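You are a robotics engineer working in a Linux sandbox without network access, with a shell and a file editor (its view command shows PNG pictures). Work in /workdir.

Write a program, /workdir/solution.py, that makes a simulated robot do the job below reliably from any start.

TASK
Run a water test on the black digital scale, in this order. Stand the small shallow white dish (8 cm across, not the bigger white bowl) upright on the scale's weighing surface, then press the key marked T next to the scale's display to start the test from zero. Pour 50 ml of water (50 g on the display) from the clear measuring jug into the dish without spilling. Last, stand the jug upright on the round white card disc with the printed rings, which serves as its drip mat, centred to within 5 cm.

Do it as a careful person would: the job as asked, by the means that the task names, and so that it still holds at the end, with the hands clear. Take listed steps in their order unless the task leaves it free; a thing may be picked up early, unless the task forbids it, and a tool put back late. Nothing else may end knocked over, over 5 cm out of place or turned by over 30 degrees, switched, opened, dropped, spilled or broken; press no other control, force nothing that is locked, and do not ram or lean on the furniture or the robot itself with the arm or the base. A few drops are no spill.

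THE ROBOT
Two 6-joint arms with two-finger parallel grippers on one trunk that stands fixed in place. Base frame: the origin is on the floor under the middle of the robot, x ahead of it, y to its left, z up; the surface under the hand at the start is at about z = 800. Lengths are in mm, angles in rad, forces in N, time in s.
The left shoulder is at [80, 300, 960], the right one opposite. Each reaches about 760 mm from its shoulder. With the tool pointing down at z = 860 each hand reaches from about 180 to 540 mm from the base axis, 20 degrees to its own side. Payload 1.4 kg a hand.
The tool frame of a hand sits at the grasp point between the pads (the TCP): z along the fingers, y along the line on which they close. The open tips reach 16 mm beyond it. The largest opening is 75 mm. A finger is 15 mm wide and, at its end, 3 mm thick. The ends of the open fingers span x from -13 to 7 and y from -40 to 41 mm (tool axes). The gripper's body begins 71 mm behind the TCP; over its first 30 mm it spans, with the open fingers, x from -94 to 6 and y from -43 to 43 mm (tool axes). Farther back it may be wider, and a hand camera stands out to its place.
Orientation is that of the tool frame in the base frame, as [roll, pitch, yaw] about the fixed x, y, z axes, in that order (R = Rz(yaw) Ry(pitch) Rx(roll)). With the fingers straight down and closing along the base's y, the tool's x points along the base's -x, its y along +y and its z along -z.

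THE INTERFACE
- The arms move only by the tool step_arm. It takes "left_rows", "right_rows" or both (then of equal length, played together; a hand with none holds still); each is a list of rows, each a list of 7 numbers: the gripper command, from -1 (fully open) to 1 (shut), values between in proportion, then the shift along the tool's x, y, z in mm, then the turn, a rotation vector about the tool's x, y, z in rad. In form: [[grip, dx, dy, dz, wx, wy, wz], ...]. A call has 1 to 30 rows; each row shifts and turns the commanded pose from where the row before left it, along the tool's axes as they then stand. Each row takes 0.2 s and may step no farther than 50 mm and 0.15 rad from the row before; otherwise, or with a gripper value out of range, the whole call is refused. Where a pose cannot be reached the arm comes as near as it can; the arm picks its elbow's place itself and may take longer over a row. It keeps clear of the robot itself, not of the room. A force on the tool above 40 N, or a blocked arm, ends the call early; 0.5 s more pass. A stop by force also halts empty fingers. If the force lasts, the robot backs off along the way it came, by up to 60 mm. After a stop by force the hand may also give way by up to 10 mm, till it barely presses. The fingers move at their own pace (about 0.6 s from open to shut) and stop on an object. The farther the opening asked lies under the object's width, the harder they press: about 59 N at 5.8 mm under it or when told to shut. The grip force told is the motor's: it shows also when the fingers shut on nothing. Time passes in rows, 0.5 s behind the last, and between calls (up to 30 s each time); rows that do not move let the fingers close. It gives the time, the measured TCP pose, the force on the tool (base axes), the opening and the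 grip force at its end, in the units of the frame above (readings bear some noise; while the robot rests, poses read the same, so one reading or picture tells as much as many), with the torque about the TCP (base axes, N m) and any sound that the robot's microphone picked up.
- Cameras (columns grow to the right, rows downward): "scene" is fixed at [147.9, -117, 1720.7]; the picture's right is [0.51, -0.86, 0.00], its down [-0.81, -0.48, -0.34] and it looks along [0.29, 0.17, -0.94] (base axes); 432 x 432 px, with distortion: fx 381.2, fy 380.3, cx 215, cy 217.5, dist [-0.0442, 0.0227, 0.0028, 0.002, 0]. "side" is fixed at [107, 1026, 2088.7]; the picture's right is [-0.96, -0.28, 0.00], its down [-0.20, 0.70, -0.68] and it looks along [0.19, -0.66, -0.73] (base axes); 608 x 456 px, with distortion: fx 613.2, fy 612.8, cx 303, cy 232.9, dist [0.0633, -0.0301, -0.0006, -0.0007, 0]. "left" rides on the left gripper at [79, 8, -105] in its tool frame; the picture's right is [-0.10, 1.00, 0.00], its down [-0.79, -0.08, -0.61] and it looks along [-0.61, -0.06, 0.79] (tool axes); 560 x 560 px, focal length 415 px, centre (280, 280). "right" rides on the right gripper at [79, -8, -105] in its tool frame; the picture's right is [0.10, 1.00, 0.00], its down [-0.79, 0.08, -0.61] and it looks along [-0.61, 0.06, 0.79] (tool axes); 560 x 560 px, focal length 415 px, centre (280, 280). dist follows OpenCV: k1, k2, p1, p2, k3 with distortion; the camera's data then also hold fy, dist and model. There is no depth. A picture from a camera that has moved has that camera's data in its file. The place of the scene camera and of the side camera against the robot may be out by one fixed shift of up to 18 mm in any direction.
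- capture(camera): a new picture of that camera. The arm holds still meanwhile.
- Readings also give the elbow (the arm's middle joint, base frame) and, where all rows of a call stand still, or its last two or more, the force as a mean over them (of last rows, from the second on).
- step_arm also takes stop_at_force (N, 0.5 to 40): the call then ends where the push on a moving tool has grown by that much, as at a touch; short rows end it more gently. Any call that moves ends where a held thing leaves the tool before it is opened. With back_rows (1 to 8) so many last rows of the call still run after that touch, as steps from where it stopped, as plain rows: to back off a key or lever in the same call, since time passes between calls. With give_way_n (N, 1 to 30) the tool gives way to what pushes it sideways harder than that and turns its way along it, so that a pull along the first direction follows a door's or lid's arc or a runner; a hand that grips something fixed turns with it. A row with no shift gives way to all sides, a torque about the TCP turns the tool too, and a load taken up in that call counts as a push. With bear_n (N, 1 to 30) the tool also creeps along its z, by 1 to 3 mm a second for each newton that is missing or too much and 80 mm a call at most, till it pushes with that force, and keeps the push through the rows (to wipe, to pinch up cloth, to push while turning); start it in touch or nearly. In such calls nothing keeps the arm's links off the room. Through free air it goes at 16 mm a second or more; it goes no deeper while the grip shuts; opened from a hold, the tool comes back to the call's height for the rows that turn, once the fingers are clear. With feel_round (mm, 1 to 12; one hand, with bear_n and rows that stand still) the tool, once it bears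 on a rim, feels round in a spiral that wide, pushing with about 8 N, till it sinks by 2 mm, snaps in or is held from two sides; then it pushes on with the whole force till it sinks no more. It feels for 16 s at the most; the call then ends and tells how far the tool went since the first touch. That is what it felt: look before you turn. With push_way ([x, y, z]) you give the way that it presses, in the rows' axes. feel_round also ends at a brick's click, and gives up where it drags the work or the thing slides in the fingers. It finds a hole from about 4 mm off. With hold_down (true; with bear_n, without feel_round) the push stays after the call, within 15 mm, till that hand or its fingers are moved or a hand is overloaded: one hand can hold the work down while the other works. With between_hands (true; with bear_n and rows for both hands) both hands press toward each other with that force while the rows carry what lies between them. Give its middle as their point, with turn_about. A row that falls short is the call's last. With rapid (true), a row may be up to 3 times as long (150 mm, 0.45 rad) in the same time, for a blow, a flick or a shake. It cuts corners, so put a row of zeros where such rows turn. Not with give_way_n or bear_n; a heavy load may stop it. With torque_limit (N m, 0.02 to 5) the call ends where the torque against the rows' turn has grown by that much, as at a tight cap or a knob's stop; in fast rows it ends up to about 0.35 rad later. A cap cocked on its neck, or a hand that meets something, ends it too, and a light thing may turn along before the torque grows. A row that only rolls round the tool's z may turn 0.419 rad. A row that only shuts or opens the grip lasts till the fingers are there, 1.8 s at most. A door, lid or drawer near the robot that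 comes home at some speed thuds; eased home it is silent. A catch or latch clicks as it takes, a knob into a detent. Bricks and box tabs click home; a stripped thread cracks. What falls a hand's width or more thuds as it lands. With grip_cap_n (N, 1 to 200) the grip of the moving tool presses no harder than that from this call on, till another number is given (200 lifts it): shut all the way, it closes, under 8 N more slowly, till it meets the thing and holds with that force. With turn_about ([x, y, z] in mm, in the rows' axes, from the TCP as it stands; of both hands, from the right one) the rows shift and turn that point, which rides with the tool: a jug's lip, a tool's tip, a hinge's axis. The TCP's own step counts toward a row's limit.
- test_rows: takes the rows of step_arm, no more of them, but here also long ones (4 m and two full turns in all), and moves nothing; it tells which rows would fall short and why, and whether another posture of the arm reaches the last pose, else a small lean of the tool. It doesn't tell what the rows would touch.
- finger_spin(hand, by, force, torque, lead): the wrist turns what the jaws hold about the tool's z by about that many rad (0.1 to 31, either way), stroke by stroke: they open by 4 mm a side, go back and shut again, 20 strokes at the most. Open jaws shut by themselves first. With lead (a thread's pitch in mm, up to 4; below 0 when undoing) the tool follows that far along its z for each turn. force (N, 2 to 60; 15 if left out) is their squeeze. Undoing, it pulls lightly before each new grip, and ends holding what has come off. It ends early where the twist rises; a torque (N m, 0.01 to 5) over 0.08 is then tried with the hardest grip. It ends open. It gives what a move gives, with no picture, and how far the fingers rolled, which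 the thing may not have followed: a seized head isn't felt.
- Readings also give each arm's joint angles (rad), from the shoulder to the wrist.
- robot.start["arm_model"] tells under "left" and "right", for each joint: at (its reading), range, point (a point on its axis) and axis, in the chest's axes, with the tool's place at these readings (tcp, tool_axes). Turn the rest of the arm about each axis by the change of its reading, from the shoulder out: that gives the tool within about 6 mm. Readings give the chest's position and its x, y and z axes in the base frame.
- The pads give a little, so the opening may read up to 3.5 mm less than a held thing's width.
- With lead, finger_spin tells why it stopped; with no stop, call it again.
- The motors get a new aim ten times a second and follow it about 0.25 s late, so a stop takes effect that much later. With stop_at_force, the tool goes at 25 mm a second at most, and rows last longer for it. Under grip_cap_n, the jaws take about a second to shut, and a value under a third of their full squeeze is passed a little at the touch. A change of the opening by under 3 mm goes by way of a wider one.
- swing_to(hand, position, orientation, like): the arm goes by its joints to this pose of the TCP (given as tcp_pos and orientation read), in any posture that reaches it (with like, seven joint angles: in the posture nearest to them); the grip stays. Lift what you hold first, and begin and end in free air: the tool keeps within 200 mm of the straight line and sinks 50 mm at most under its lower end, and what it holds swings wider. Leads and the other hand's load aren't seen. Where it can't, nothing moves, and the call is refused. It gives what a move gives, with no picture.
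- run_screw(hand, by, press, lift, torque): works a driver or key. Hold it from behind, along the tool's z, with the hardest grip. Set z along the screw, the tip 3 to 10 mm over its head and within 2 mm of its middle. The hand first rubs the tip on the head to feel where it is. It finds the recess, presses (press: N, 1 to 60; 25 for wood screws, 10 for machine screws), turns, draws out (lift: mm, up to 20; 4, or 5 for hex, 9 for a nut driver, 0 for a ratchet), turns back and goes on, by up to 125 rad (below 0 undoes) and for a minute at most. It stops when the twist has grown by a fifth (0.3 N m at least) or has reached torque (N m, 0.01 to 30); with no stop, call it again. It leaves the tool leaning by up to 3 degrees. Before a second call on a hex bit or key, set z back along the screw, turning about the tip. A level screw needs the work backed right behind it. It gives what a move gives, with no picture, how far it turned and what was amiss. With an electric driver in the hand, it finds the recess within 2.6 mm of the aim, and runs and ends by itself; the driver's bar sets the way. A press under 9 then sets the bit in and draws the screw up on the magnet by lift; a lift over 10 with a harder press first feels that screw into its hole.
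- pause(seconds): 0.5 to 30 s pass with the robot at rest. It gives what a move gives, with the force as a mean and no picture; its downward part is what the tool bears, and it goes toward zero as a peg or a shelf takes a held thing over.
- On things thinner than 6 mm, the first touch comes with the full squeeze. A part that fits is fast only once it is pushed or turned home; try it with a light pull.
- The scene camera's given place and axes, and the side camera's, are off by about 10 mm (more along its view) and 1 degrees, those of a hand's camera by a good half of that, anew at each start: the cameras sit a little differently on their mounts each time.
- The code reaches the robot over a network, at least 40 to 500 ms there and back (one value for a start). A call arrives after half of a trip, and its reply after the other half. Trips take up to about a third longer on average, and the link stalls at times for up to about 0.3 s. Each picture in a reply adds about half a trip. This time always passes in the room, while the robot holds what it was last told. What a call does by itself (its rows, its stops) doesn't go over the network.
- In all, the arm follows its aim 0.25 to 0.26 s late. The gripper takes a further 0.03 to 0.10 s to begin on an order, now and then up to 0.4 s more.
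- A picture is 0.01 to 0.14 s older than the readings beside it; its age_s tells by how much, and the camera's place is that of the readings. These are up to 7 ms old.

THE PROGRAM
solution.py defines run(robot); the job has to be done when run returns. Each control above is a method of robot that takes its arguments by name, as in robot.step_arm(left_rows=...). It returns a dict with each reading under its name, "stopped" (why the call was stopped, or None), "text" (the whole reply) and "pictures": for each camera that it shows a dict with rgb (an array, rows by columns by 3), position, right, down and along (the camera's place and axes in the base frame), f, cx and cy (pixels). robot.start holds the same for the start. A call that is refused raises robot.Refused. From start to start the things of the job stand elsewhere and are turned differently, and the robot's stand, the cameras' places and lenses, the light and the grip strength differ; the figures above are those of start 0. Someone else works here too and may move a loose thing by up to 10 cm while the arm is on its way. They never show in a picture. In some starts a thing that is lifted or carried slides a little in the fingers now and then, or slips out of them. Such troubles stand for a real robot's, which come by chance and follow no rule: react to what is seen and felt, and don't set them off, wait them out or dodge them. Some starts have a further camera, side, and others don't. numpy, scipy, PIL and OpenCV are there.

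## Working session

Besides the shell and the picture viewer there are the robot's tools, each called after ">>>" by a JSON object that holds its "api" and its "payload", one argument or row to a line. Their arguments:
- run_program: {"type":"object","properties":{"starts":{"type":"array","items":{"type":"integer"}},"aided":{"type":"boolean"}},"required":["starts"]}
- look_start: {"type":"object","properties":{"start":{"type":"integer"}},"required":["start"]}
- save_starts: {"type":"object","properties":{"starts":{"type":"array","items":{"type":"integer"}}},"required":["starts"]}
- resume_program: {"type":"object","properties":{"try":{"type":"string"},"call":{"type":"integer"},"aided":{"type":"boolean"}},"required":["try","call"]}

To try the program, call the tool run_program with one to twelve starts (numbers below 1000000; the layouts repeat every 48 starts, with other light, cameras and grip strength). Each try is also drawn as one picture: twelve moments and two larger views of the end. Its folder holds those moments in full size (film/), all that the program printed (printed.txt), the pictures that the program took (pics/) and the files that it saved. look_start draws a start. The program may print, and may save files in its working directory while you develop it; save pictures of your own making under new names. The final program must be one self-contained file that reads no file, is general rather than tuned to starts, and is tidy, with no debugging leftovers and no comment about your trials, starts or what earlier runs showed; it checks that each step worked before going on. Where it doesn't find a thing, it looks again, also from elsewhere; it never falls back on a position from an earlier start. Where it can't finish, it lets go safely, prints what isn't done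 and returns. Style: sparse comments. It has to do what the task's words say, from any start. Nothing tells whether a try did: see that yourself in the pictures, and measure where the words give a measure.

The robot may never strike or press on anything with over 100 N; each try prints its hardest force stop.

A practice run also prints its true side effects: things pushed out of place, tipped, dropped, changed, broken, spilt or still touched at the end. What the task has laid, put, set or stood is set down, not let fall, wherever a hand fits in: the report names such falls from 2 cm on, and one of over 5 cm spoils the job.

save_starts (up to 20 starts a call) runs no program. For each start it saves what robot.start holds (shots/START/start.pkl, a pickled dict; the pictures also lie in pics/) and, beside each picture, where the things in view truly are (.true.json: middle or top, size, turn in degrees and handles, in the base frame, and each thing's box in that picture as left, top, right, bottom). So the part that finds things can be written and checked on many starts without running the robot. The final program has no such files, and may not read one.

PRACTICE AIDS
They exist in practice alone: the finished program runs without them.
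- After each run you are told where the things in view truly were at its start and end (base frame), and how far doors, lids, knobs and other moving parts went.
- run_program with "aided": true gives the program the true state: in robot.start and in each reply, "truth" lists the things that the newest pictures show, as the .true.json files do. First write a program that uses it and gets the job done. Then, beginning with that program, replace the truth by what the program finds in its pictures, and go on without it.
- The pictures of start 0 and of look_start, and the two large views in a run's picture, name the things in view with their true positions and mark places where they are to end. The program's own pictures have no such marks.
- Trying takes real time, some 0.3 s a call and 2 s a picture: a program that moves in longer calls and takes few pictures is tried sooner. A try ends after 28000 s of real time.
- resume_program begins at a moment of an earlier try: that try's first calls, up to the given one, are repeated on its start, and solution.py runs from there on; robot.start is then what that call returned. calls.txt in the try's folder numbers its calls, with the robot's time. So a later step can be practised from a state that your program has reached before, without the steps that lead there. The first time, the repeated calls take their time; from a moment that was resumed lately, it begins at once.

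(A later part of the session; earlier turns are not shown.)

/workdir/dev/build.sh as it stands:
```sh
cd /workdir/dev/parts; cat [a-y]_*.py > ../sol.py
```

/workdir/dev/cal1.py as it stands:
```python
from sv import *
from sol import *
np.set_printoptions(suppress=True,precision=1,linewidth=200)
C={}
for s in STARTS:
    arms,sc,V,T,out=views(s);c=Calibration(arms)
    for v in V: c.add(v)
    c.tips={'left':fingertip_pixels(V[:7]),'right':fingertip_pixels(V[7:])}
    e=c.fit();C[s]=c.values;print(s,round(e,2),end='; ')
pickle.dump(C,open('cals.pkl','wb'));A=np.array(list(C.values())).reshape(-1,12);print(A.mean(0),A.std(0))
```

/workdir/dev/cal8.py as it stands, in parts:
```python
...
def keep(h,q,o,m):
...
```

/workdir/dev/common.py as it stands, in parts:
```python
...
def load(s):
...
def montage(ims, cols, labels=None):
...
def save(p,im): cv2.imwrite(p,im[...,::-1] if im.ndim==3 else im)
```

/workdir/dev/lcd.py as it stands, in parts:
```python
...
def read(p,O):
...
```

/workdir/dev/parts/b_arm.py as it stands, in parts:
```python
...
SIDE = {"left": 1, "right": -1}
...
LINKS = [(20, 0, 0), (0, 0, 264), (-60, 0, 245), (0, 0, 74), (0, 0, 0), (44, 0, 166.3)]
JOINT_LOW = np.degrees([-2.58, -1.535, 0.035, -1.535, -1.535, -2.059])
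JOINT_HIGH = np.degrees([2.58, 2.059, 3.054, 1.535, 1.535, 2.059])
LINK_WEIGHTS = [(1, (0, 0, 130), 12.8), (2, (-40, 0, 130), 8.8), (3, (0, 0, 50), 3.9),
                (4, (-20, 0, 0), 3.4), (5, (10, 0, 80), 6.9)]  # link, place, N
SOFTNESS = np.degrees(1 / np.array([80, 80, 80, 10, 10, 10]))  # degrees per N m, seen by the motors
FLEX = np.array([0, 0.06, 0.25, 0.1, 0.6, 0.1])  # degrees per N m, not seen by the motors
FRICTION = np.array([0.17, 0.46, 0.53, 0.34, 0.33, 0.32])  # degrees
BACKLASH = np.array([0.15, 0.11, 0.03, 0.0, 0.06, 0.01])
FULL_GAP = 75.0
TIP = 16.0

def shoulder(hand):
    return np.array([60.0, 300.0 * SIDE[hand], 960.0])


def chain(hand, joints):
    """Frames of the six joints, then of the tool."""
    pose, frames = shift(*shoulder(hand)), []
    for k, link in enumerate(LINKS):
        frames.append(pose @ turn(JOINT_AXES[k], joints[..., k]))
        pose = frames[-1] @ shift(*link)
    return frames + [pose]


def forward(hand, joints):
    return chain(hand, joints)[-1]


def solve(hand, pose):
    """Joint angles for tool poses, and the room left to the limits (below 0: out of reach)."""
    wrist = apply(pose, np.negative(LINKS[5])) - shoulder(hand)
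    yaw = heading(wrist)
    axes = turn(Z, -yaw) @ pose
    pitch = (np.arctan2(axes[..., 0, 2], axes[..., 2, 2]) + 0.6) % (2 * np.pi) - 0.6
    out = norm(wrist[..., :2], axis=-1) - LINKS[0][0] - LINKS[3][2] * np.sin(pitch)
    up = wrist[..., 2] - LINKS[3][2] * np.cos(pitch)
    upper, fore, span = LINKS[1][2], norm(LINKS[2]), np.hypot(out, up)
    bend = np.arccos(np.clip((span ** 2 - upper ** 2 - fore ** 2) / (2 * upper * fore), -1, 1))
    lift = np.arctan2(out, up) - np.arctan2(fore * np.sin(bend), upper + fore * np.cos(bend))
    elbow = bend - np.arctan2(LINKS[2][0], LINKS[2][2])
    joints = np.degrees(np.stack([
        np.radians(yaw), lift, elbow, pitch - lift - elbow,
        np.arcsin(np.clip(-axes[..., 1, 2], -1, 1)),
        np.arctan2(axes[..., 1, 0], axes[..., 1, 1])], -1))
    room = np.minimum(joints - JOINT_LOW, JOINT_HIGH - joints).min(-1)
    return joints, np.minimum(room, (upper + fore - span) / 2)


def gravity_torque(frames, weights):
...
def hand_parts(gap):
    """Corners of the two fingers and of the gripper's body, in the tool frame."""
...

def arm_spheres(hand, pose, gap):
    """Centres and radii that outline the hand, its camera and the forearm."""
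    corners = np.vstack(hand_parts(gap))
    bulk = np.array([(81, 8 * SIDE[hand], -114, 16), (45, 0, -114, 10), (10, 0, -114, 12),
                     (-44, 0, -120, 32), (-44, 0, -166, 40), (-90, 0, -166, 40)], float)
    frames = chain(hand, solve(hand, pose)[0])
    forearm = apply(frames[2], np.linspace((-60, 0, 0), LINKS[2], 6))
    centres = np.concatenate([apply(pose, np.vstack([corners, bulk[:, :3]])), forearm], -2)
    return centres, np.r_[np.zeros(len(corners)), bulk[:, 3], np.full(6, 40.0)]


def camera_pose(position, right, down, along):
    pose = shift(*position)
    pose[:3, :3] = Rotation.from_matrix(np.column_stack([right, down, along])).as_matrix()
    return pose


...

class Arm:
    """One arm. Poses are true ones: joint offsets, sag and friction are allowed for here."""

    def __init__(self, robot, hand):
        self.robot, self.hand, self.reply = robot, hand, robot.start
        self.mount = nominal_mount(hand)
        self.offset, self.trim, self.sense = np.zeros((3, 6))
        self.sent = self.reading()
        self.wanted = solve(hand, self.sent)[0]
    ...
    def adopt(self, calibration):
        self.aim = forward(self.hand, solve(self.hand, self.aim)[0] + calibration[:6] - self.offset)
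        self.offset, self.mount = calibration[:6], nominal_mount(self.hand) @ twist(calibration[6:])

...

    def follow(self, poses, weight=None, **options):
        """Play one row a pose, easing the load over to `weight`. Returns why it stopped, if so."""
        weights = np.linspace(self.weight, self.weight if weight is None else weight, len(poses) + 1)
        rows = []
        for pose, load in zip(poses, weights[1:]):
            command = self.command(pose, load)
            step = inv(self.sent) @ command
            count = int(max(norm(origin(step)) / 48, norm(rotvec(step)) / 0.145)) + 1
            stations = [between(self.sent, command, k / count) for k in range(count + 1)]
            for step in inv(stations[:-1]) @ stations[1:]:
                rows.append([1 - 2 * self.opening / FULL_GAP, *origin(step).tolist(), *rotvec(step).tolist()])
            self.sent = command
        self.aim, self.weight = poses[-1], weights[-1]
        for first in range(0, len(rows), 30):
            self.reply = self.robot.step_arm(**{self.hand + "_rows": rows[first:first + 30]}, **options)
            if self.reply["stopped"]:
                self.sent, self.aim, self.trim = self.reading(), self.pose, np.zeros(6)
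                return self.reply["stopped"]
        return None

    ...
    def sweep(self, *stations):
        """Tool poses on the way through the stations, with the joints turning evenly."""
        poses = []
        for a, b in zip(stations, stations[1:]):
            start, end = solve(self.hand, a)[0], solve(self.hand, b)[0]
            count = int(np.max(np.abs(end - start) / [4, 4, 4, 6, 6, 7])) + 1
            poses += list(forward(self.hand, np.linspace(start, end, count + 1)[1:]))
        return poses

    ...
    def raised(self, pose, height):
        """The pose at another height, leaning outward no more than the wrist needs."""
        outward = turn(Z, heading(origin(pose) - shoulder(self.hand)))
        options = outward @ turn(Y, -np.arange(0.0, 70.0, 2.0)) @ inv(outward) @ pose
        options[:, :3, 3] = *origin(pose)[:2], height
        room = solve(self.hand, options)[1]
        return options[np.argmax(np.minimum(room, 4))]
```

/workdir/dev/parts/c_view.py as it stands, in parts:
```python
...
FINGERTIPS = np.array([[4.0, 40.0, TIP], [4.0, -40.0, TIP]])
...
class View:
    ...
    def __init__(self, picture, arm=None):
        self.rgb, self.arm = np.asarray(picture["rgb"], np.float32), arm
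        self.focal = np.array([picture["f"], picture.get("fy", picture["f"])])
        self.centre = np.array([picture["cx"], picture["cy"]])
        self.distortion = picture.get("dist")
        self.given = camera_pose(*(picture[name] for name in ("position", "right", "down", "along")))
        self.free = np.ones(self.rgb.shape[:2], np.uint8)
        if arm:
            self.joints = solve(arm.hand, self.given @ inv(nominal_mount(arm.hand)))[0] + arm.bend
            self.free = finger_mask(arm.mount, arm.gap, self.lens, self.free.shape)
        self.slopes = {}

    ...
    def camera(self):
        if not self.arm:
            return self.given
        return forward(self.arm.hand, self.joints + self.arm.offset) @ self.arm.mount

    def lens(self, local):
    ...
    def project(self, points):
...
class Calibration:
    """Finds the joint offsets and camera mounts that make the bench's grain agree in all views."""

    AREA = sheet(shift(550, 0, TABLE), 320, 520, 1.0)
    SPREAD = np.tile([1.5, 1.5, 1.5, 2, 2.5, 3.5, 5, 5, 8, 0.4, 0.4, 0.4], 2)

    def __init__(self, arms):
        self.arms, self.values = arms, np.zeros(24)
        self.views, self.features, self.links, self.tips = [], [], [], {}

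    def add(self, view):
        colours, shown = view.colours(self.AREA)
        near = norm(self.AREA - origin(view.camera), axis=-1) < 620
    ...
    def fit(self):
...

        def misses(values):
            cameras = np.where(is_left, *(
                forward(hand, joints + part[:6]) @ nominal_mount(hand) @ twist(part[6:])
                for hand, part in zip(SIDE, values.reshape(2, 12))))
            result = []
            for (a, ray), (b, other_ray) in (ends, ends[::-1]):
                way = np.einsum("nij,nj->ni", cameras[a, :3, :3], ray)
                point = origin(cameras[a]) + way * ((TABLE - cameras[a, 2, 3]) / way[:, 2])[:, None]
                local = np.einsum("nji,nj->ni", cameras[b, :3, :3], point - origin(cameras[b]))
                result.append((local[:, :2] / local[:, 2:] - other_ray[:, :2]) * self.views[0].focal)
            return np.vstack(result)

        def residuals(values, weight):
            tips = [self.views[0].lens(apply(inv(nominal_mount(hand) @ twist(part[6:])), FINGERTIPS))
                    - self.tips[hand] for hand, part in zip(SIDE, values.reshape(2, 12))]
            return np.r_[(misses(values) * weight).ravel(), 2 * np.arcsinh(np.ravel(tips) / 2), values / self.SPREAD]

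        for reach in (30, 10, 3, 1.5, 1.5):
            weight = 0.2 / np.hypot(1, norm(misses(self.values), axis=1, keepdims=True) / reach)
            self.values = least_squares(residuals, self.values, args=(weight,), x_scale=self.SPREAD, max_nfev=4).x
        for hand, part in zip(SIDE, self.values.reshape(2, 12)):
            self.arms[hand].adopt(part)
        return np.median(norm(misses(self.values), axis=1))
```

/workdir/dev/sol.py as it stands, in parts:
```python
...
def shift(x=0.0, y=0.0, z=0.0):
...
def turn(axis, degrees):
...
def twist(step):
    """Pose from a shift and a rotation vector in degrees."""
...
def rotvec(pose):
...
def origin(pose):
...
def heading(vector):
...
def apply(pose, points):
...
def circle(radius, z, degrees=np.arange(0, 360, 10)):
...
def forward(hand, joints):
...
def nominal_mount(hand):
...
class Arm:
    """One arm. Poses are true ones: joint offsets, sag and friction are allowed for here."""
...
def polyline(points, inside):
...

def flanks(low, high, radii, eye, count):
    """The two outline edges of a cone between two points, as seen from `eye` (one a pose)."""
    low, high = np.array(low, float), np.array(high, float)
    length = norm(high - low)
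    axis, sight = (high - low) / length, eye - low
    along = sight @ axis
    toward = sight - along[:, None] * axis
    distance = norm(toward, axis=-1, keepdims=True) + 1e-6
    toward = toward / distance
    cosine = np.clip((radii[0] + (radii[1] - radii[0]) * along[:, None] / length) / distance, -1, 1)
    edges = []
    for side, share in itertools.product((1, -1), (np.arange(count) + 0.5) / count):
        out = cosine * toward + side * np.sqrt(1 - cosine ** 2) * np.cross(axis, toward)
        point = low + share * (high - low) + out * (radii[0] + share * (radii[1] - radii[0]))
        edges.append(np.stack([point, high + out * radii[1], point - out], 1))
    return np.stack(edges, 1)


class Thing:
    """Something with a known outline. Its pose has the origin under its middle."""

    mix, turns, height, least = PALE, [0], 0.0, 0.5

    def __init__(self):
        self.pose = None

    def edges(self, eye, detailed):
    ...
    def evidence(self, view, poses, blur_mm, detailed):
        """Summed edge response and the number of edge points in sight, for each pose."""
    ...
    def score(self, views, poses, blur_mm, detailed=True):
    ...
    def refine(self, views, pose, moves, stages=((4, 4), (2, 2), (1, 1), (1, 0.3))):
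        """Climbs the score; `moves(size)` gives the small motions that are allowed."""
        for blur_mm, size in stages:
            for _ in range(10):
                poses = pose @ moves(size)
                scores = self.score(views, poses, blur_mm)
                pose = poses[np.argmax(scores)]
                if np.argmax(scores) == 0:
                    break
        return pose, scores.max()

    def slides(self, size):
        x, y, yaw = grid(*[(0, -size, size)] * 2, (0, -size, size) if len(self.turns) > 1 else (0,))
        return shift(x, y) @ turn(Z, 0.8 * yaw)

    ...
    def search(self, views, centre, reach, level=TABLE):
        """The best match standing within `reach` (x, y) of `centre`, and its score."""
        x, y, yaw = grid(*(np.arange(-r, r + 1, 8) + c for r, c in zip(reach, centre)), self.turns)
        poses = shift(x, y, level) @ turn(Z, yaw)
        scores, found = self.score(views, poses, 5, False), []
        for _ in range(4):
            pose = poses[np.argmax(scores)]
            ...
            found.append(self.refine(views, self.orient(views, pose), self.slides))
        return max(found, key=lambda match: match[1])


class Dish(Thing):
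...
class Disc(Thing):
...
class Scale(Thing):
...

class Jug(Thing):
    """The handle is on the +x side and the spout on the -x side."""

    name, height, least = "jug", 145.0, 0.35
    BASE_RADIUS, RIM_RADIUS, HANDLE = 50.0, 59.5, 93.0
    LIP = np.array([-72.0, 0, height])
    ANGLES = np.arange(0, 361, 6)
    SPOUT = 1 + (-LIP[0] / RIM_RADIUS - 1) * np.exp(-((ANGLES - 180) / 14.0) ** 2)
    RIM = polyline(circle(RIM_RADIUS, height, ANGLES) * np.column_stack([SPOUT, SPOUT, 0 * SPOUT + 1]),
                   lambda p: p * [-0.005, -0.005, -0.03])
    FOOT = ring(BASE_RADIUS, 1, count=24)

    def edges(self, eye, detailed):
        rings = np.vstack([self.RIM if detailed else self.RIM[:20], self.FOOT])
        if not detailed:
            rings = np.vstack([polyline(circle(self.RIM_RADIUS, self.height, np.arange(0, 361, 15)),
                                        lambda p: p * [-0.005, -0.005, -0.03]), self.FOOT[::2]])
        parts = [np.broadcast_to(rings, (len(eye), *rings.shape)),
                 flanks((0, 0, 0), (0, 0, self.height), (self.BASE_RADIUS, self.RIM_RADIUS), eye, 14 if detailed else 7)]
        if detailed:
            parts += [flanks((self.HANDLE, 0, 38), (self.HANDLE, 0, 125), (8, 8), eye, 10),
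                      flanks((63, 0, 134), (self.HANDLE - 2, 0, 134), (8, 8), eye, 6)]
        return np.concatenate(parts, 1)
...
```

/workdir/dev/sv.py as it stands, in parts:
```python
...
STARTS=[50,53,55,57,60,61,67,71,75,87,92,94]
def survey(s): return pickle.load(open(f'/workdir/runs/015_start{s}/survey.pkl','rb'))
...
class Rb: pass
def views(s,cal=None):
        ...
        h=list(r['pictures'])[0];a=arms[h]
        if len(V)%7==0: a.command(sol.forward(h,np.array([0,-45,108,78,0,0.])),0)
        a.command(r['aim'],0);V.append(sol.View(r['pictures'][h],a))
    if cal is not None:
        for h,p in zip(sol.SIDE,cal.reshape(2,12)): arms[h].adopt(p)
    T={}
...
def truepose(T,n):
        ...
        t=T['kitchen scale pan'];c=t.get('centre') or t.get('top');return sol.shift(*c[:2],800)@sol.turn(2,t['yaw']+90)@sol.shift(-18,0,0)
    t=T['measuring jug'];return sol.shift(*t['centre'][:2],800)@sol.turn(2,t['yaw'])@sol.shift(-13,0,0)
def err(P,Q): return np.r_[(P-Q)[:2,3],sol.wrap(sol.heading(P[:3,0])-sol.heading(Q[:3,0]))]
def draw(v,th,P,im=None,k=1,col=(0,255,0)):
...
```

```bash
cd /workdir/dev; cat > cal9.py <<'E'
from sv import *
from sol import *
np.set_printoptions(suppress=True,precision=2,linewidth=200)
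C=pickle.load(open('cals.pkl','rb'));OUT=pickle.load(open('truecams.pkl','rb'))
for n in('home','start'):
  A=[];R=[]
  for s in STARTS:
    q,Pt=OUT[s];rb=Rb();rb.start=survey(s)[0]
    for h,sl in(('left',slice(0,7)),('right',slice(7,14))):
        qh=np.array([0,26.8,93.3,60,0,0]) if n=='home' else Arm(rb,h).wanted
        def r(v):
            b=origin(forward(h,qh))-origin(forward(h,qh+v[:6]-[0,-.33,-1.3,0,0,0]))
            E=inv(Pt[sl])@shift(*(b+v[12:15]))@forward(h,q[sl]+v[:6])@nominal_mount(h)@twist(v[6:12]);return np.c_[origin(E),np.degrees(rotvec(E))*6]
        p=C[s].reshape(2,12)[int(h=='right')]
        v=least_squares(lambda v:np.r_[r(v).ravel(),(v[:6]-[0,-.5,-.9,0,0,0])/[.5,.4,.4,3,3,3],(v[6:12]-p[6:])/[2,2,2,.3,.3,.3],v[12:]/5],np.zeros(15)).x
        A.append(v);R.append(r(v).std())
  A=np.array(A);print(n,np.mean(R).round(2),np.max(R).round(2),'\n ',A.mean(0),'\n ',A.std(0))
E
python cal9.py
```

```text
home 0.45 0.67 
  [ 0.04 -0.5  -0.92  0.1  -0.19  0.03 -0.62  1.84 -0.63  0.26  0.04 -0.01 -1.46 -0.08 -0.37] 
  [0.38 0.14 0.04 1.97 1.55 2.15 2.8  3.92 7.15 0.25 0.34 0.31 0.85 1.04 1.79]
start 0.45 0.67 
  [ 0.04 -0.5  -0.92  0.1  -0.19  0.03 -0.62  1.84 -0.63  0.26  0.04 -0.01 -1.54  0.02 -0.4 ] 
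  [0.38 0.14 0.04 1.97 1.55 2.15 2.8  3.92 7.14 0.25 0.34 0.31 0.82 1.46 1.85]
```

```bash
cd /workdir/dev/parts; python - <<'E'
import re
s=open('b_arm.py').read()
s=s.replace('''def shoulder(hand):
    return np.array([60.0, 300.0 * SIDE[hand], 960.0])


''','')
s=s.replace('''FULL_GAP = 75.0''','''SHOULDER = {hand: np.array([60.0, 300.0 * side, 960.0]) for hand, side in SIDE.items()}
HOME = np.array([0, 26.8, 93.3, 60, 0, 0])
FULL_GAP = 75.0''')
s=s.replace("def chain(hand, joints)","def chain(shoulder, joints)").replace("shift(*shoulder(hand))","shift(*shoulder)")
s=s.replace('''def forward(hand, joints):
    return chain(hand, joints)[-1]''','''def forward(shoulder, joints):
    return chain(shoulder, joints)[-1]''')
s=s.replace("def solve(hand, pose)","def solve(shoulder, pose)").replace("- shoulder(hand)\n","- shoulder\n")
a=s.index("def arm_spheres");b=s.index("def camera_pose");s=s[:a]+s[b:]
a=s.index("class Arm")
s=s[:a]+'''def true_geometry(hand, errors):
    """Shoulder, joint offsets and camera mount. The offsets leave the TCP in place near HOME."""
    drift = origin(forward(SHOULDER[hand], HOME + errors[:6]) - forward(SHOULDER[hand], HOME))
    return SHOULDER[hand] - drift + errors[12:], errors[:6], nominal_mount(hand) @ twist(errors[6:12])


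class Arm:
    """One arm. Poses are true ones: joint offsets, sag and friction are allowed for here."""

    HOME_TORQUE = gravity_torque(chain(np.zeros(3), HOME), LINK_WEIGHTS)

    def __init__(self, robot, hand):
        self.robot, self.hand, self.reply = robot, hand, robot.start
        self.shoulder, self.offset, self.mount = true_geometry(hand, np.zeros(15))
        self.trim, self.sense, self.bend = np.zeros((3, 6))
        self.aim = self.sent = self.reading()
        self.wanted = self.joints
        self.opening = FULL_GAP
        self.weight, self.weight_at = 0.0, np.zeros(3)

    def reading(self):
        pose = shift(*self.reply[self.hand + "_tcp_pos"])
        pose[:3, :3] = Rotation.from_euler("xyz", self.reply[self.hand + "_orientation"]).as_matrix()
        return pose

    @property
    def gap(self):
        return self.reply[self.hand + "_finger_gap"]

    @property
    def joints(self):
        return solve(SHOULDER[self.hand], self.reading())[0] + self.bend + self.offset

    @property
    def pose(self):
        return forward(self.shoulder, self.joints)

    def solve(self, pose):
        return solve(self.shoulder, pose)[0]

    def room(self, pose):
        return solve(self.shoulder, pose)[1]

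    def adopt(self, errors):
        joints = self.solve(self.aim) - self.offset
        self.shoulder, self.offset, self.mount = true_geometry(self.hand, errors)
        self.aim = forward(self.shoulder, joints + self.offset)

    def spheres(self, pose, gap):
        """Centres and radii that outline the hand, its camera and the forearm."""
        corners = np.vstack(hand_parts(gap))
        bulk = np.array([(*origin(self.mount) + [2, 0, -9], 17), (45, 0, -114, 10), (10, 0, -114, 12),
                         (-44, 0, -120, 32), (-44, 0, -166, 40), (-90, 0, -166, 40)])
        forearm = apply(chain(self.shoulder, self.solve(pose))[2], np.linspace((-60, 0, 0), LINKS[2], 6))
        centres = np.concatenate([apply(pose, np.vstack([corners, bulk[:, :3]])), forearm], -2)
        return centres, np.r_[np.zeros(len(corners)), bulk[:, 3], np.full(6, 40.0)]

    def command(self, pose, weight):
        """The pose to ask for so that the tool truly gets to `pose`."""
        joints = self.solve(pose)
        frames = chain(self.shoulder, joints)
        load = gravity_torque(frames, [(6, self.weight_at, weight)])
        wanted = joints - self.offset + self.trim
        self.sense = np.clip(self.sense + (wanted - self.wanted) / 0.2, -1, 1)
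        self.wanted = wanted
        self.bend = FLEX * (load + gravity_torque(frames, LINK_WEIGHTS) - self.HOME_TORQUE) - BACKLASH * self.sense
        asked = wanted - self.bend - SOFTNESS * load + FRICTION * self.sense
        return forward(SHOULDER[self.hand], np.clip(asked, JOINT_LOW + [1, 1, 16, 0.5, 0.5, 0.5], JOINT_HIGH - 0.5))

'''+s[s.index("    def follow(self"):]
s=s.replace("solve(self.hand, a)[0], solve(self.hand, b)[0]","self.solve(a), self.solve(b)").replace("forward(self.hand, np.linspace","forward(self.shoulder, np.linspace")
s=s.replace("solve(self.hand, self.aim)[0]","self.solve(self.aim)").replace("shoulder(self.hand)","self.shoulder")
s=s.replace('''        room = solve(self.hand, options)[1]
        return options[np.argmax(np.minimum(room, 4))]''','''        return options[np.argmax(np.minimum(self.room(options), 4))]''')
open('b_arm.py','w').write(s)
s=open('c_view.py').read()
s=s.replace("solve(arm.hand, self.given @ inv(nominal_mount(arm.hand)))[0] + arm.bend","arm.joints - arm.offset")
s=s.replace("forward(self.arm.hand, self.joints","forward(self.arm.shoulder, self.joints")
s=s.replace("np.tile([1.5, 1.5, 1.5, 2, 2.5, 3.5, 5, 5, 8, 0.4, 0.4, 0.4], 2)","np.tile([0.5, 0.3, 0.4, 2.5, 2.5, 2.5, 4, 4, 8, 0.4, 0.4, 0.4, 1.5, 1.5, 1.5], 2)").replace("np.zeros(24)","np.zeros(30)")
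s=s.replace('''            cameras = np.where(is_left, *(
                forward(hand, joints + part[:6]) @ nominal_mount(hand) @ twist(part[6:])
                for hand, part in zip(SIDE, values.reshape(2, 12))))
''','''            cameras = np.where(is_left, *(forward(shoulder, joints + offset) @ mount
                                          for shoulder, offset, mount in geometries(values)))
''')
s=s.replace('''        def misses(values):''','''        def geometries(values):
            return [true_geometry(hand, part) for hand, part in zip(SIDE, values.reshape(2, -1))]

        def misses(values):''')
s=s.replace('''            tips = [self.views[0].lens(apply(inv(nominal_mount(hand) @ twist(part[6:])), FINGERTIPS))
                    - self.tips[hand] for hand, part in zip(SIDE, values.reshape(2, 12))]
''','''            tips = [self.views[0].lens(apply(inv(mount), FINGERTIPS)) - self.tips[hand]
                    for hand, (_, _, mount) in zip(SIDE, geometries(values))]
''').replace("self.values.reshape(2, 12)","self.values.reshape(2, -1)")
open('c_view.py','w').write(s)
s=open('../sv.py').read()
s=s.replace("sol.forward(h,","sol.forward(a.shoulder,").replace("a.command(r['aim'],0);","a.command(r['aim'],0);a.reply=r['reply'];").replace("cal.reshape(2,12)","cal.reshape(2,-1)")
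open('../sv.py','w').write(s)
E
cd ..; sh build.sh; sed -i 's/reshape(-1,12)/reshape(-1,15)/;s/precision=1/precision=2/' cal1.py; python cal1.py; cat > ov.py <<'E'
from sv import *
from sol import *
C=pickle.load(open('cals.pkl','rb'));ims=[]
for s,k in((55,9),(57,7),(61,9),(67,8),(53,8),(87,9)):
    arms,sc,V,T,out=views(s,C[s]);J=Jug();P=truepose(T,'jug');im=draw(V[k],J,P,k=1.7)
    c=V[k].project(apply(P,(0,0,80)))*1.7;x=int(np.clip(c[0]-300,0,350));ims.append(im[:560,x:x+600])
save('m.png',montage(ims,3))
E
python ov.py
```

```text
50 0.74; 53 0.75; 55 0.61; 57 0.84; 60 0.73; 61 1.14; 67 0.91; 71 0.78; 75 0.73; 87 0.83; 92 0.68; 94 0.61; [-0.02 -0.12 -0.15  0.78 -0.19 -0.05 -0.73  2.02 -0.43  0.15  0.04  0.    0.    0.   -1.93] [0.45 0.16 0.16 2.05 1.58 2.14 2.75 3.63 6.84 0.25 0.29 0.28 0.4  0.47 0.82]
```

View /workdir/dev/m.png

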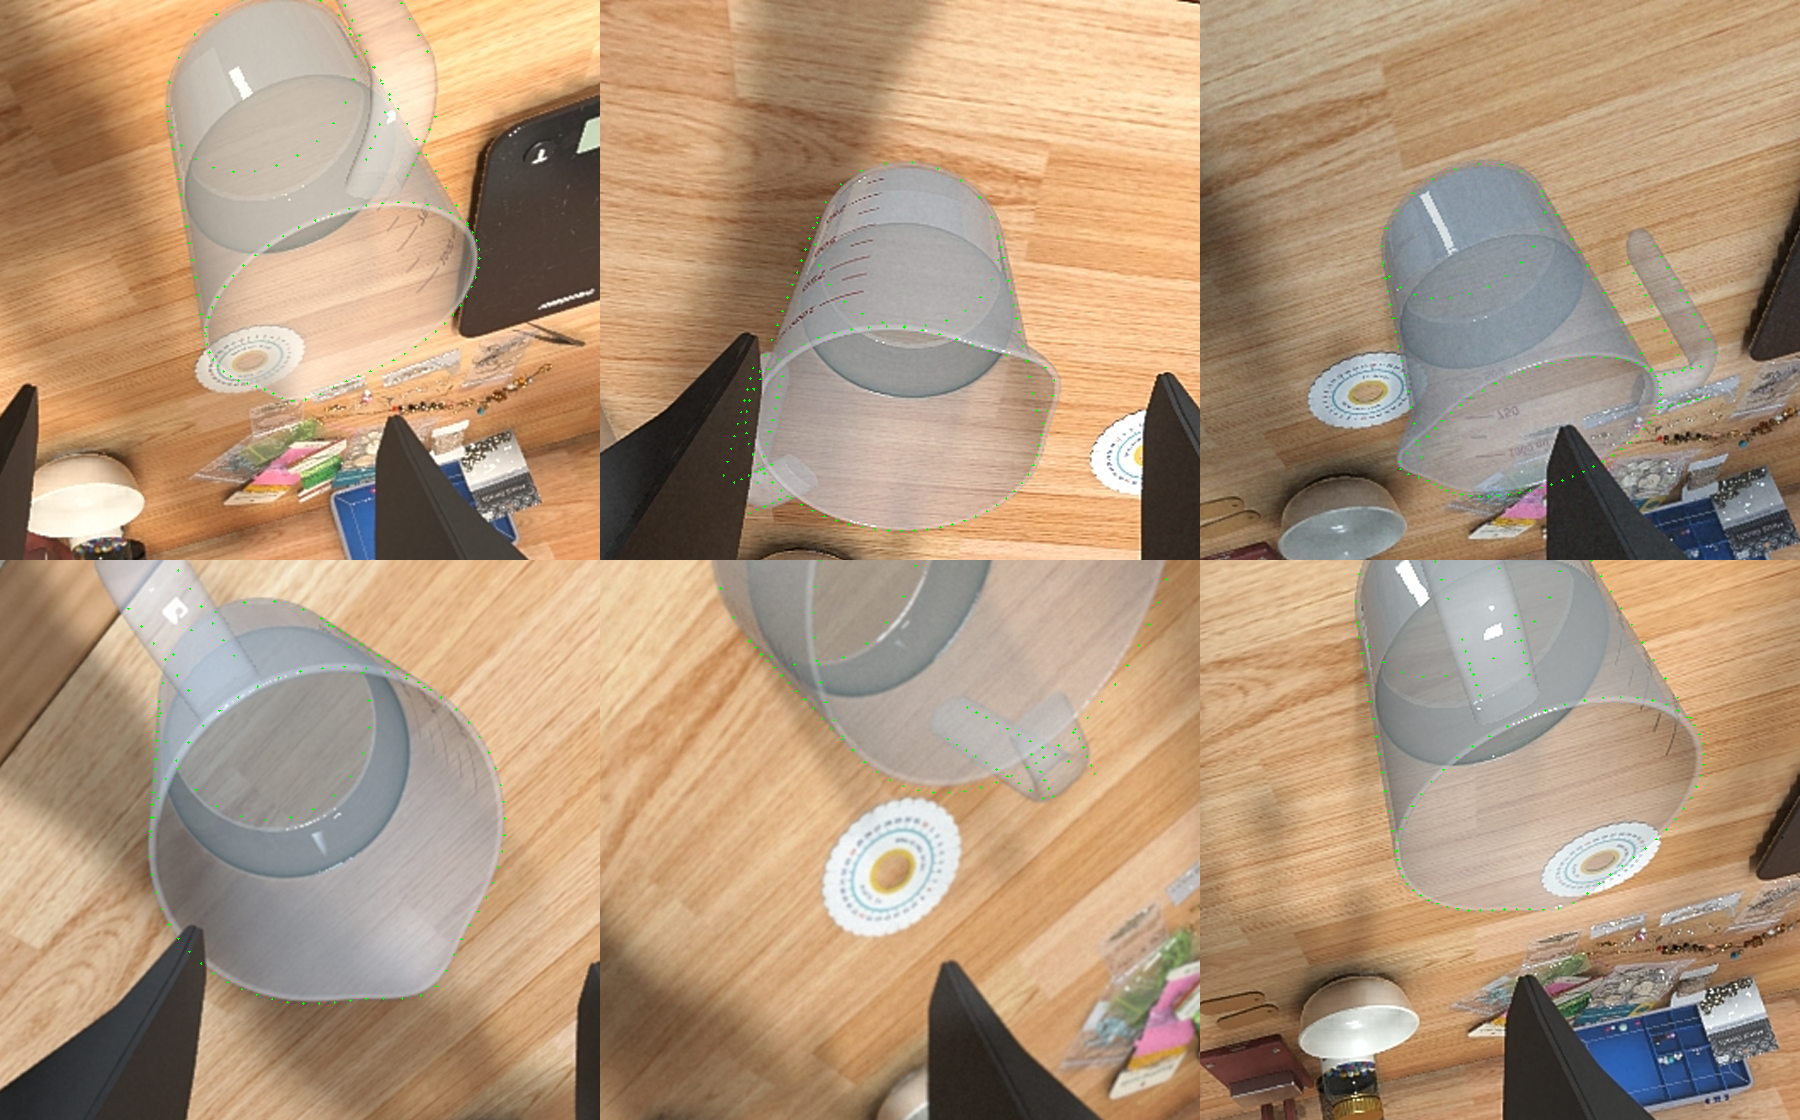

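```bash
cd /workdir/dev/parts; python - <<'E'
s=open('d_things.py').read()
a=s.index("def flanks");b=s.index("class Thing")
s=s[:a]+'''def flanks(low, high, radii, eye, count, widen=1.0):
    """The two outline edges of a cone, widened along y, as seen from `eye` (one a pose)."""
    low, high, stretch = np.array(low, float), np.array(high, float), np.array([1, widen, 1])
    length = norm(high - low)
    axis, sight = (high - low) / length, eye / stretch - low
    along = (sight @ axis)[:, None]
    distance = norm(sight - along * axis, axis=-1, keepdims=True) + 1e-6
    toward = (sight - along * axis) / distance
    cosine = np.clip((radii[0] + (radii[1] - radii[0]) * along / length) / distance, -1, 1)
    edges = []
    for side in (1, -1):
        out = cosine * toward + side * np.sqrt(1 - cosine ** 2) * np.cross(axis, toward)
        points = np.linspace(low + out * radii[0], high + out * radii[1], count + 1, axis=1)
        middles = (points[:, 1:] + points[:, :-1]) / 2
        edges.append(np.stack([middles, points[:, 1:], middles - out[:, None]], 2))
    return np.concatenate(edges, 1) * stretch


'''+s[b:]
a=s.index("class Jug")
s=s[:a]+'''class Jug(Thing):
    """The handle is on the +x side and the spout on the -x side."""

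    name, height, least = "jug", 145.0, 0.35
    P = dict(base=50, rim=59.5, z=145, tip=72, width=14, hx=93, hr=6.5, hw=1.6, tz0=132, tz1=134, tr=6, foot=2, side0=50, side1=58)

    def edges(self, eye, detailed):
        P = self.P
        angles = np.arange(0, 361, 6 if detailed else 15)
        spout = detailed * (P['tip'] - P['rim']) * np.exp(-((angles - 180) / P['width']) ** 2)
        rim = polyline(circle(P['rim'] + spout, P['z'], angles), lambda p: p * [-0.002, -0.002, -0.03])
        foot = polyline(circle(P['base'], P['foot'], np.linspace(-70, 70, 13 if detailed else 7)), lambda p: p * [-0.02, -0.02, 0])
        parts = [np.broadcast_to(rim, (len(eye), *rim.shape)),
                 apply(turn(Z, heading(eye)), foot.reshape(-1, 3)).reshape(len(eye), -1, 3, 3),
                 flanks((0, 0, 5), (0, 0, 140), (P['side0'], P['side1']), eye, 16 if detailed else 8)]
        if detailed:
            parts += [flanks((P['hx'], 0, 40), (P['hx'], 0, 122), (P['hr'], P['hr']), eye, 10, P['hw']),
                      flanks((62, 0, P['tz0']), (86, 0, P['tz1']), (P['tr'], P['tr']), eye, 5, P['hw'] * P['hr'] / P['tr'])]
        return np.concatenate(parts, 1)

'''+s[s.index("    def slides",a):]
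open('d_things.py','w').write(s)
E
cd ..; sh build.sh; cat > shape.py <<'E'
from sv import *
from sol import *
import sol
np.set_printoptions(suppress=True,precision=1,linewidth=200)
C=pickle.load(open('cals.pkl','rb'));OUT=pickle.load(open('truecams.pkl','rb'));Ds=[];J=Jug()
for s in STARTS:
    arms,sc,V,T,out=views(s,C[s]);P=truepose(T,'jug');keep=[]
    for v,p in list(zip(V,OUT[s][1]))[7:]:
        v.arm=None;v.given=p
        if J.evidence(v,P[None],1,True)[1][0]>40: keep.append(v)
        else: v.slopes={}
    Ds.append([keep,P,P])
def tot(b): return np.mean([J.score(V,P[None],b)[0] for V,P,_ in Ds])
for b,st in((1.5,1),(1,.5),(.7,.25)):
  for d in Ds: d[1]=J.refine(d[0],d[1],J.slides,((1.5,1),(1,.3)))[0]
  for k in J.P:
    best=tot(b);u=st*(.15 if k=='hw' else 1)
    for sg in(1,-1):
        while True:
            J.P[k]+=sg*u;n=tot(b)
            if n>best: best=n
            else: J.P[k]-=sg*u;break
  print(best,{k:round(v,2) for k,v in J.P.items()})
print(np.array([np.r_[origin(inv(Q)@P)[:2],err(P,Q)[2]] for _,P,Q in Ds]).T)
for mix in((-.4,0,1),(-.7,0,1),(-.85,0,1),(-1,0,1),(-1.2,0,1)):
    J.mix=mix;print(mix,[round(tot(b),2) for b in(1,2.5,5)])
    for V,_,_ in Ds:
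        for v in V: v.slopes={}
E
python shape.py
```

```text
0.5471826920780701 {'base': 51, 'rim': 59.5, 'z': 146, 'tip': 72, 'width': 15, 'hx': 94, 'hr': 6.5, 'hw': 1.6, 'tz0': 134, 'tz1': 133, 'tr': 7, 'foot': 4, 'side0': 51, 'side1': 60}
0.5344135376374121 {'base': 51.0, 'rim': 59.0, 'z': 146.0, 'tip': 71.5, 'width': 17.5, 'hx': 95.0, 'hr': 6.5, 'hw': 1.6, 'tz0': 134.0, 'tz1': 133.0, 'tr': 7.0, 'foot': 4.0, 'side0': 50.0, 'side1': 60.0}
0.5119965572483773 {'base': 51.0, 'rim': 59.0, 'z': 146.0, 'tip': 71.5, 'width': 17.5, 'hx': 95.0, 'hr': 6.5, 'hw': 1.64, 'tz0': 134.0, 'tz1': 133.0, 'tr': 6.5, 'foot': 3.5, 'side0': 50.0, 'side1': 59.5}
[[-1.7 -1.4 -3.1 -0.   0.4 -1.  -2.3 -1.8 -2.4 -2.8 -3.4 -1.2]
 [-0.8  0.7 -0.7  0.8 -0.  -1.   0.3  1.1  0.2  0.3 -0.4 -1.3]
 [ 0.9 -0.6  0.5 -0.6  0.  -0.2 -0.8 -0.8 -0.2  0.3 -0.2 -0.3]]
(-0.4, 0, 1) [np.float64(0.51), np.float64(0.53), np.float64(0.51)]
(-0.7, 0, 1) [np.float64(0.54), np.float64(0.57), np.float64(0.55)]
(-0.85, 0, 1) [np.float64(0.55), np.float64(0.58), np.float64(0.56)]
(-1, 0, 1) [np.float64(0.55), np.float64(0.58), np.float64(0.56)]
(-1.2, 0, 1) [np.float64(0.53), np.float64(0.57), np.float64(0.56)]
```

```bash
cd /workdir/dev/parts; python - <<'E'
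s=open('d_things.py').read()
a=s.index("class Jug");b=s.index("    def slides",a)
s=s[:a]+'''class Jug(Thing):
    """The handle is on the +x side and the spout on the -x side."""

    name, height, radius, mix, least = "jug", 145.5, 59.5, (-0.9, 0.0, 1.0), 0.33
    BASE_RADIUS, HANDLE = 50.5, 95.0
    LIP = np.array([-72.0, 0, 145])

    def edges(self, eye, detailed):
        angles = np.arange(0, 361, 6 if detailed else 15)
        spout = detailed * 12.5 * np.exp(-((angles - 180) / 17.0) ** 2)
        rim = polyline(circle(self.radius + spout, self.height, angles), lambda p: p * [-0.002, -0.002, -0.03])
        foot = polyline(circle(self.BASE_RADIUS, 3.5, np.linspace(-70, 70, 13 if detailed else 7)),
                        lambda p: p * [-0.02, -0.02, 0])
        parts = [np.broadcast_to(rim, (len(eye), *rim.shape)),
                 apply(turn(Z, heading(eye)), foot.reshape(-1, 3)).reshape(len(eye), -1, 3, 3),
                 flanks((0, 0, 5), (0, 0, 140), (self.BASE_RADIUS, self.radius), eye, 16 if detailed else 8)]
        if detailed:
            parts += [flanks((self.HANDLE, 0, 40), (self.HANDLE, 0, 122), (6.5, 6.5), eye, 10, 1.62),
                      flanks((62, 0, 134), (86, 0, 133), (6.5, 6.5), eye, 5, 1.62)]
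        return np.concatenate(parts, 1)

'''+s[b:]
s=s.replace('''        return pose, scores.max()
''','''        return pose, (scores.max() + self.score(views, pose[None], 2.5, False)[0]) / 2
''')
s=s.replace("        return max(found, key=lambda match: match[1])","        self.found=found\n        return max(found, key=lambda match: match[1])")
open('d_things.py','w').write(s)
E
cd ..; sh build.sh; sed -i 's/sol.shift(-13,0,0)/sol.shift(-14.7,0,0)/' sv.py; cat > det1.py <<'E'
from sv import *
from sol import *
import sys
np.set_printoptions(suppress=True,precision=1,linewidth=200)
C=pickle.load(open('cals.pkl','rb'))
for s in STARTS[int(sys.argv[1])::2]:
    arms,sc,V,T,out=views(s,C[s]);print(s,end=' ')
    for th in(Dish(),Disc(),Scale(),Jug()):
        P,q=th.search([sc],(560,20),(330,500));Q=truepose(T,th.name);ok=norm(err(P,Q)[:2])<45
        t=time.time();P2,q2=th.search(V,(560,20),(330,500)) if th.name!='scale' else th.search(V,origin(Q)[:2],(100,100));t=time.time()-t
        sec=max([f[1] for f in th.found if norm(origin(f[0]-Q))>20]+[0])
        print(f'| {th.name} {q:.2f}{"" if ok else "X"} {q2:.2f}/{sec:.2f} {err(P2,Q)[:3 if th.name in("jug","scale") else 2]} {t:.0f}s',end=' ')
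    print()
E
python det1.py 0 > o0 & python det1.py 1 > o1; wait; cat o0 o1
```

```text
50 | dish 0.77 0.75/0.44 [-2.3 -1. ] 2s | disc 0.81 0.82/0.31 [-1.7  0. ] 2s | scale 0.89 0.78/0.32 [-2.3  0.   0.2] 4s | jug 0.44 0.46/0.24 [ 0.5 -2.  -9.5] 3s 
55 | dish 0.69 0.75/0.43 [-2.7 -1.3] 2s | disc 0.79 0.78/0.24 [-3.7  0.3] 1s | scale 0.40X 0.80/0.27 [-3.4 -1.4 -0.6] 4s | jug 0.33 0.55/0.23 [-0.4 -0.5  0.4] 2s 
60 | dish 0.78 0.73/0.43 [-1.3 -1. ] 2s | disc 0.80 0.81/0.30 [-2.7  0. ] 1s | scale 0.89 0.76/0.30 [-2.6 -1.6 -0.6] 4s | jug 0.41 0.59/0.34 [ 0.9 -0.3  0. ] 2s 
67 | dish 0.73 0.72/0.52 [-2.7 -0.3] 2s | disc 0.78 0.81/0.30 [-5.7  0.3] 2s | scale 0.88 0.77/0.44 [-4.3 -0.6 -0.5] 4s | jug 0.34 0.59/0.25 [-1.7  0.1 -0.7] 3s 
75 | dish 0.76 0.76/0.36 [-0.7  1.7] 2s | disc 0.82 0.85/0.40 [-2.3  1.3] 2s | scale 0.88 0.79/0.47 [-2.2  1.4 -0.2] 4s | jug 0.44 0.52/0.24 [-1.4  1.3  0.3] 3s 
92 | dish 0.78 0.74/0.42 [-0.7  0. ] 2s | disc 0.83 0.72/0.27 [0. 0.] 2s | scale 0.89 0.75/0.29 [-1.2 -0.5 -0.4] 4s | jug 0.29X 0.54/0.39 [ 0.5  0.5 -0.3] 2s 
53 | dish 0.77 0.74/0.46 [-0.3 -0.3] 2s | disc 0.82 0.83/0.28 [-2.7  1.3] 2s | scale 0.89 0.84/0.33 [-2.4 -1.5 -0.7] 4s | jug 0.44 0.54/0.24 [-1.2  1.  -0.7] 3s 
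57 | dish 0.80 0.78/0.33 [-3.7  1. ] 2s | disc 0.83 0.84/0.30 [-3.   2.3] 1s | scale 0.90 0.78/0.26 [-4.5  2.1  0. ] 4s | jug 0.41 0.56/0.24 [ 1.5  0.7 -0.5] 3s 
61 | dish 0.80 0.66/0.46 [-2.  -0.6] 2s | disc 0.80 0.70/0.25 [-5.3  2.3] 2s | scale 0.89 0.79/0.33 [-4.1 -0.7 -0.2] 4s | jug 0.46 0.54/0.16 [-1.9  0.1  0.5] 3s 
71 | dish 0.75 0.71/0.36 [-3.3 -0.3] 2s | disc 0.81 0.79/0.28 [-5.   0.7] 2s | scale 0.89 0.82/0.33 [-4.1 -1.5 -0.9] 4s | jug 0.32X 0.56/0.18 [-0.8  0.8 -0.7] 3s 
87 | dish 0.79 0.75/0.36 [-0.7 -0.7] 2s | disc 0.84 0.82/0.32 [-3.3  0.3] 1s | scale 0.89 0.81/0.31 [-2.  -1.4 -0.5] 4s | jug 0.43 0.56/0.18 [-0.6 -0.6 -0. ] 3s 
94 | dish 0.78 0.78/0.45 [-2. -1.] 2s | disc 0.84 0.84/0.25 [-3.3  1.7] 2s | scale 0.89 0.82/0.32 [-3.3 -0.6 -0.5] 4s | jug 0.43 0.47/0.40 [-0.3 -0.7  0.2] 2s 
```

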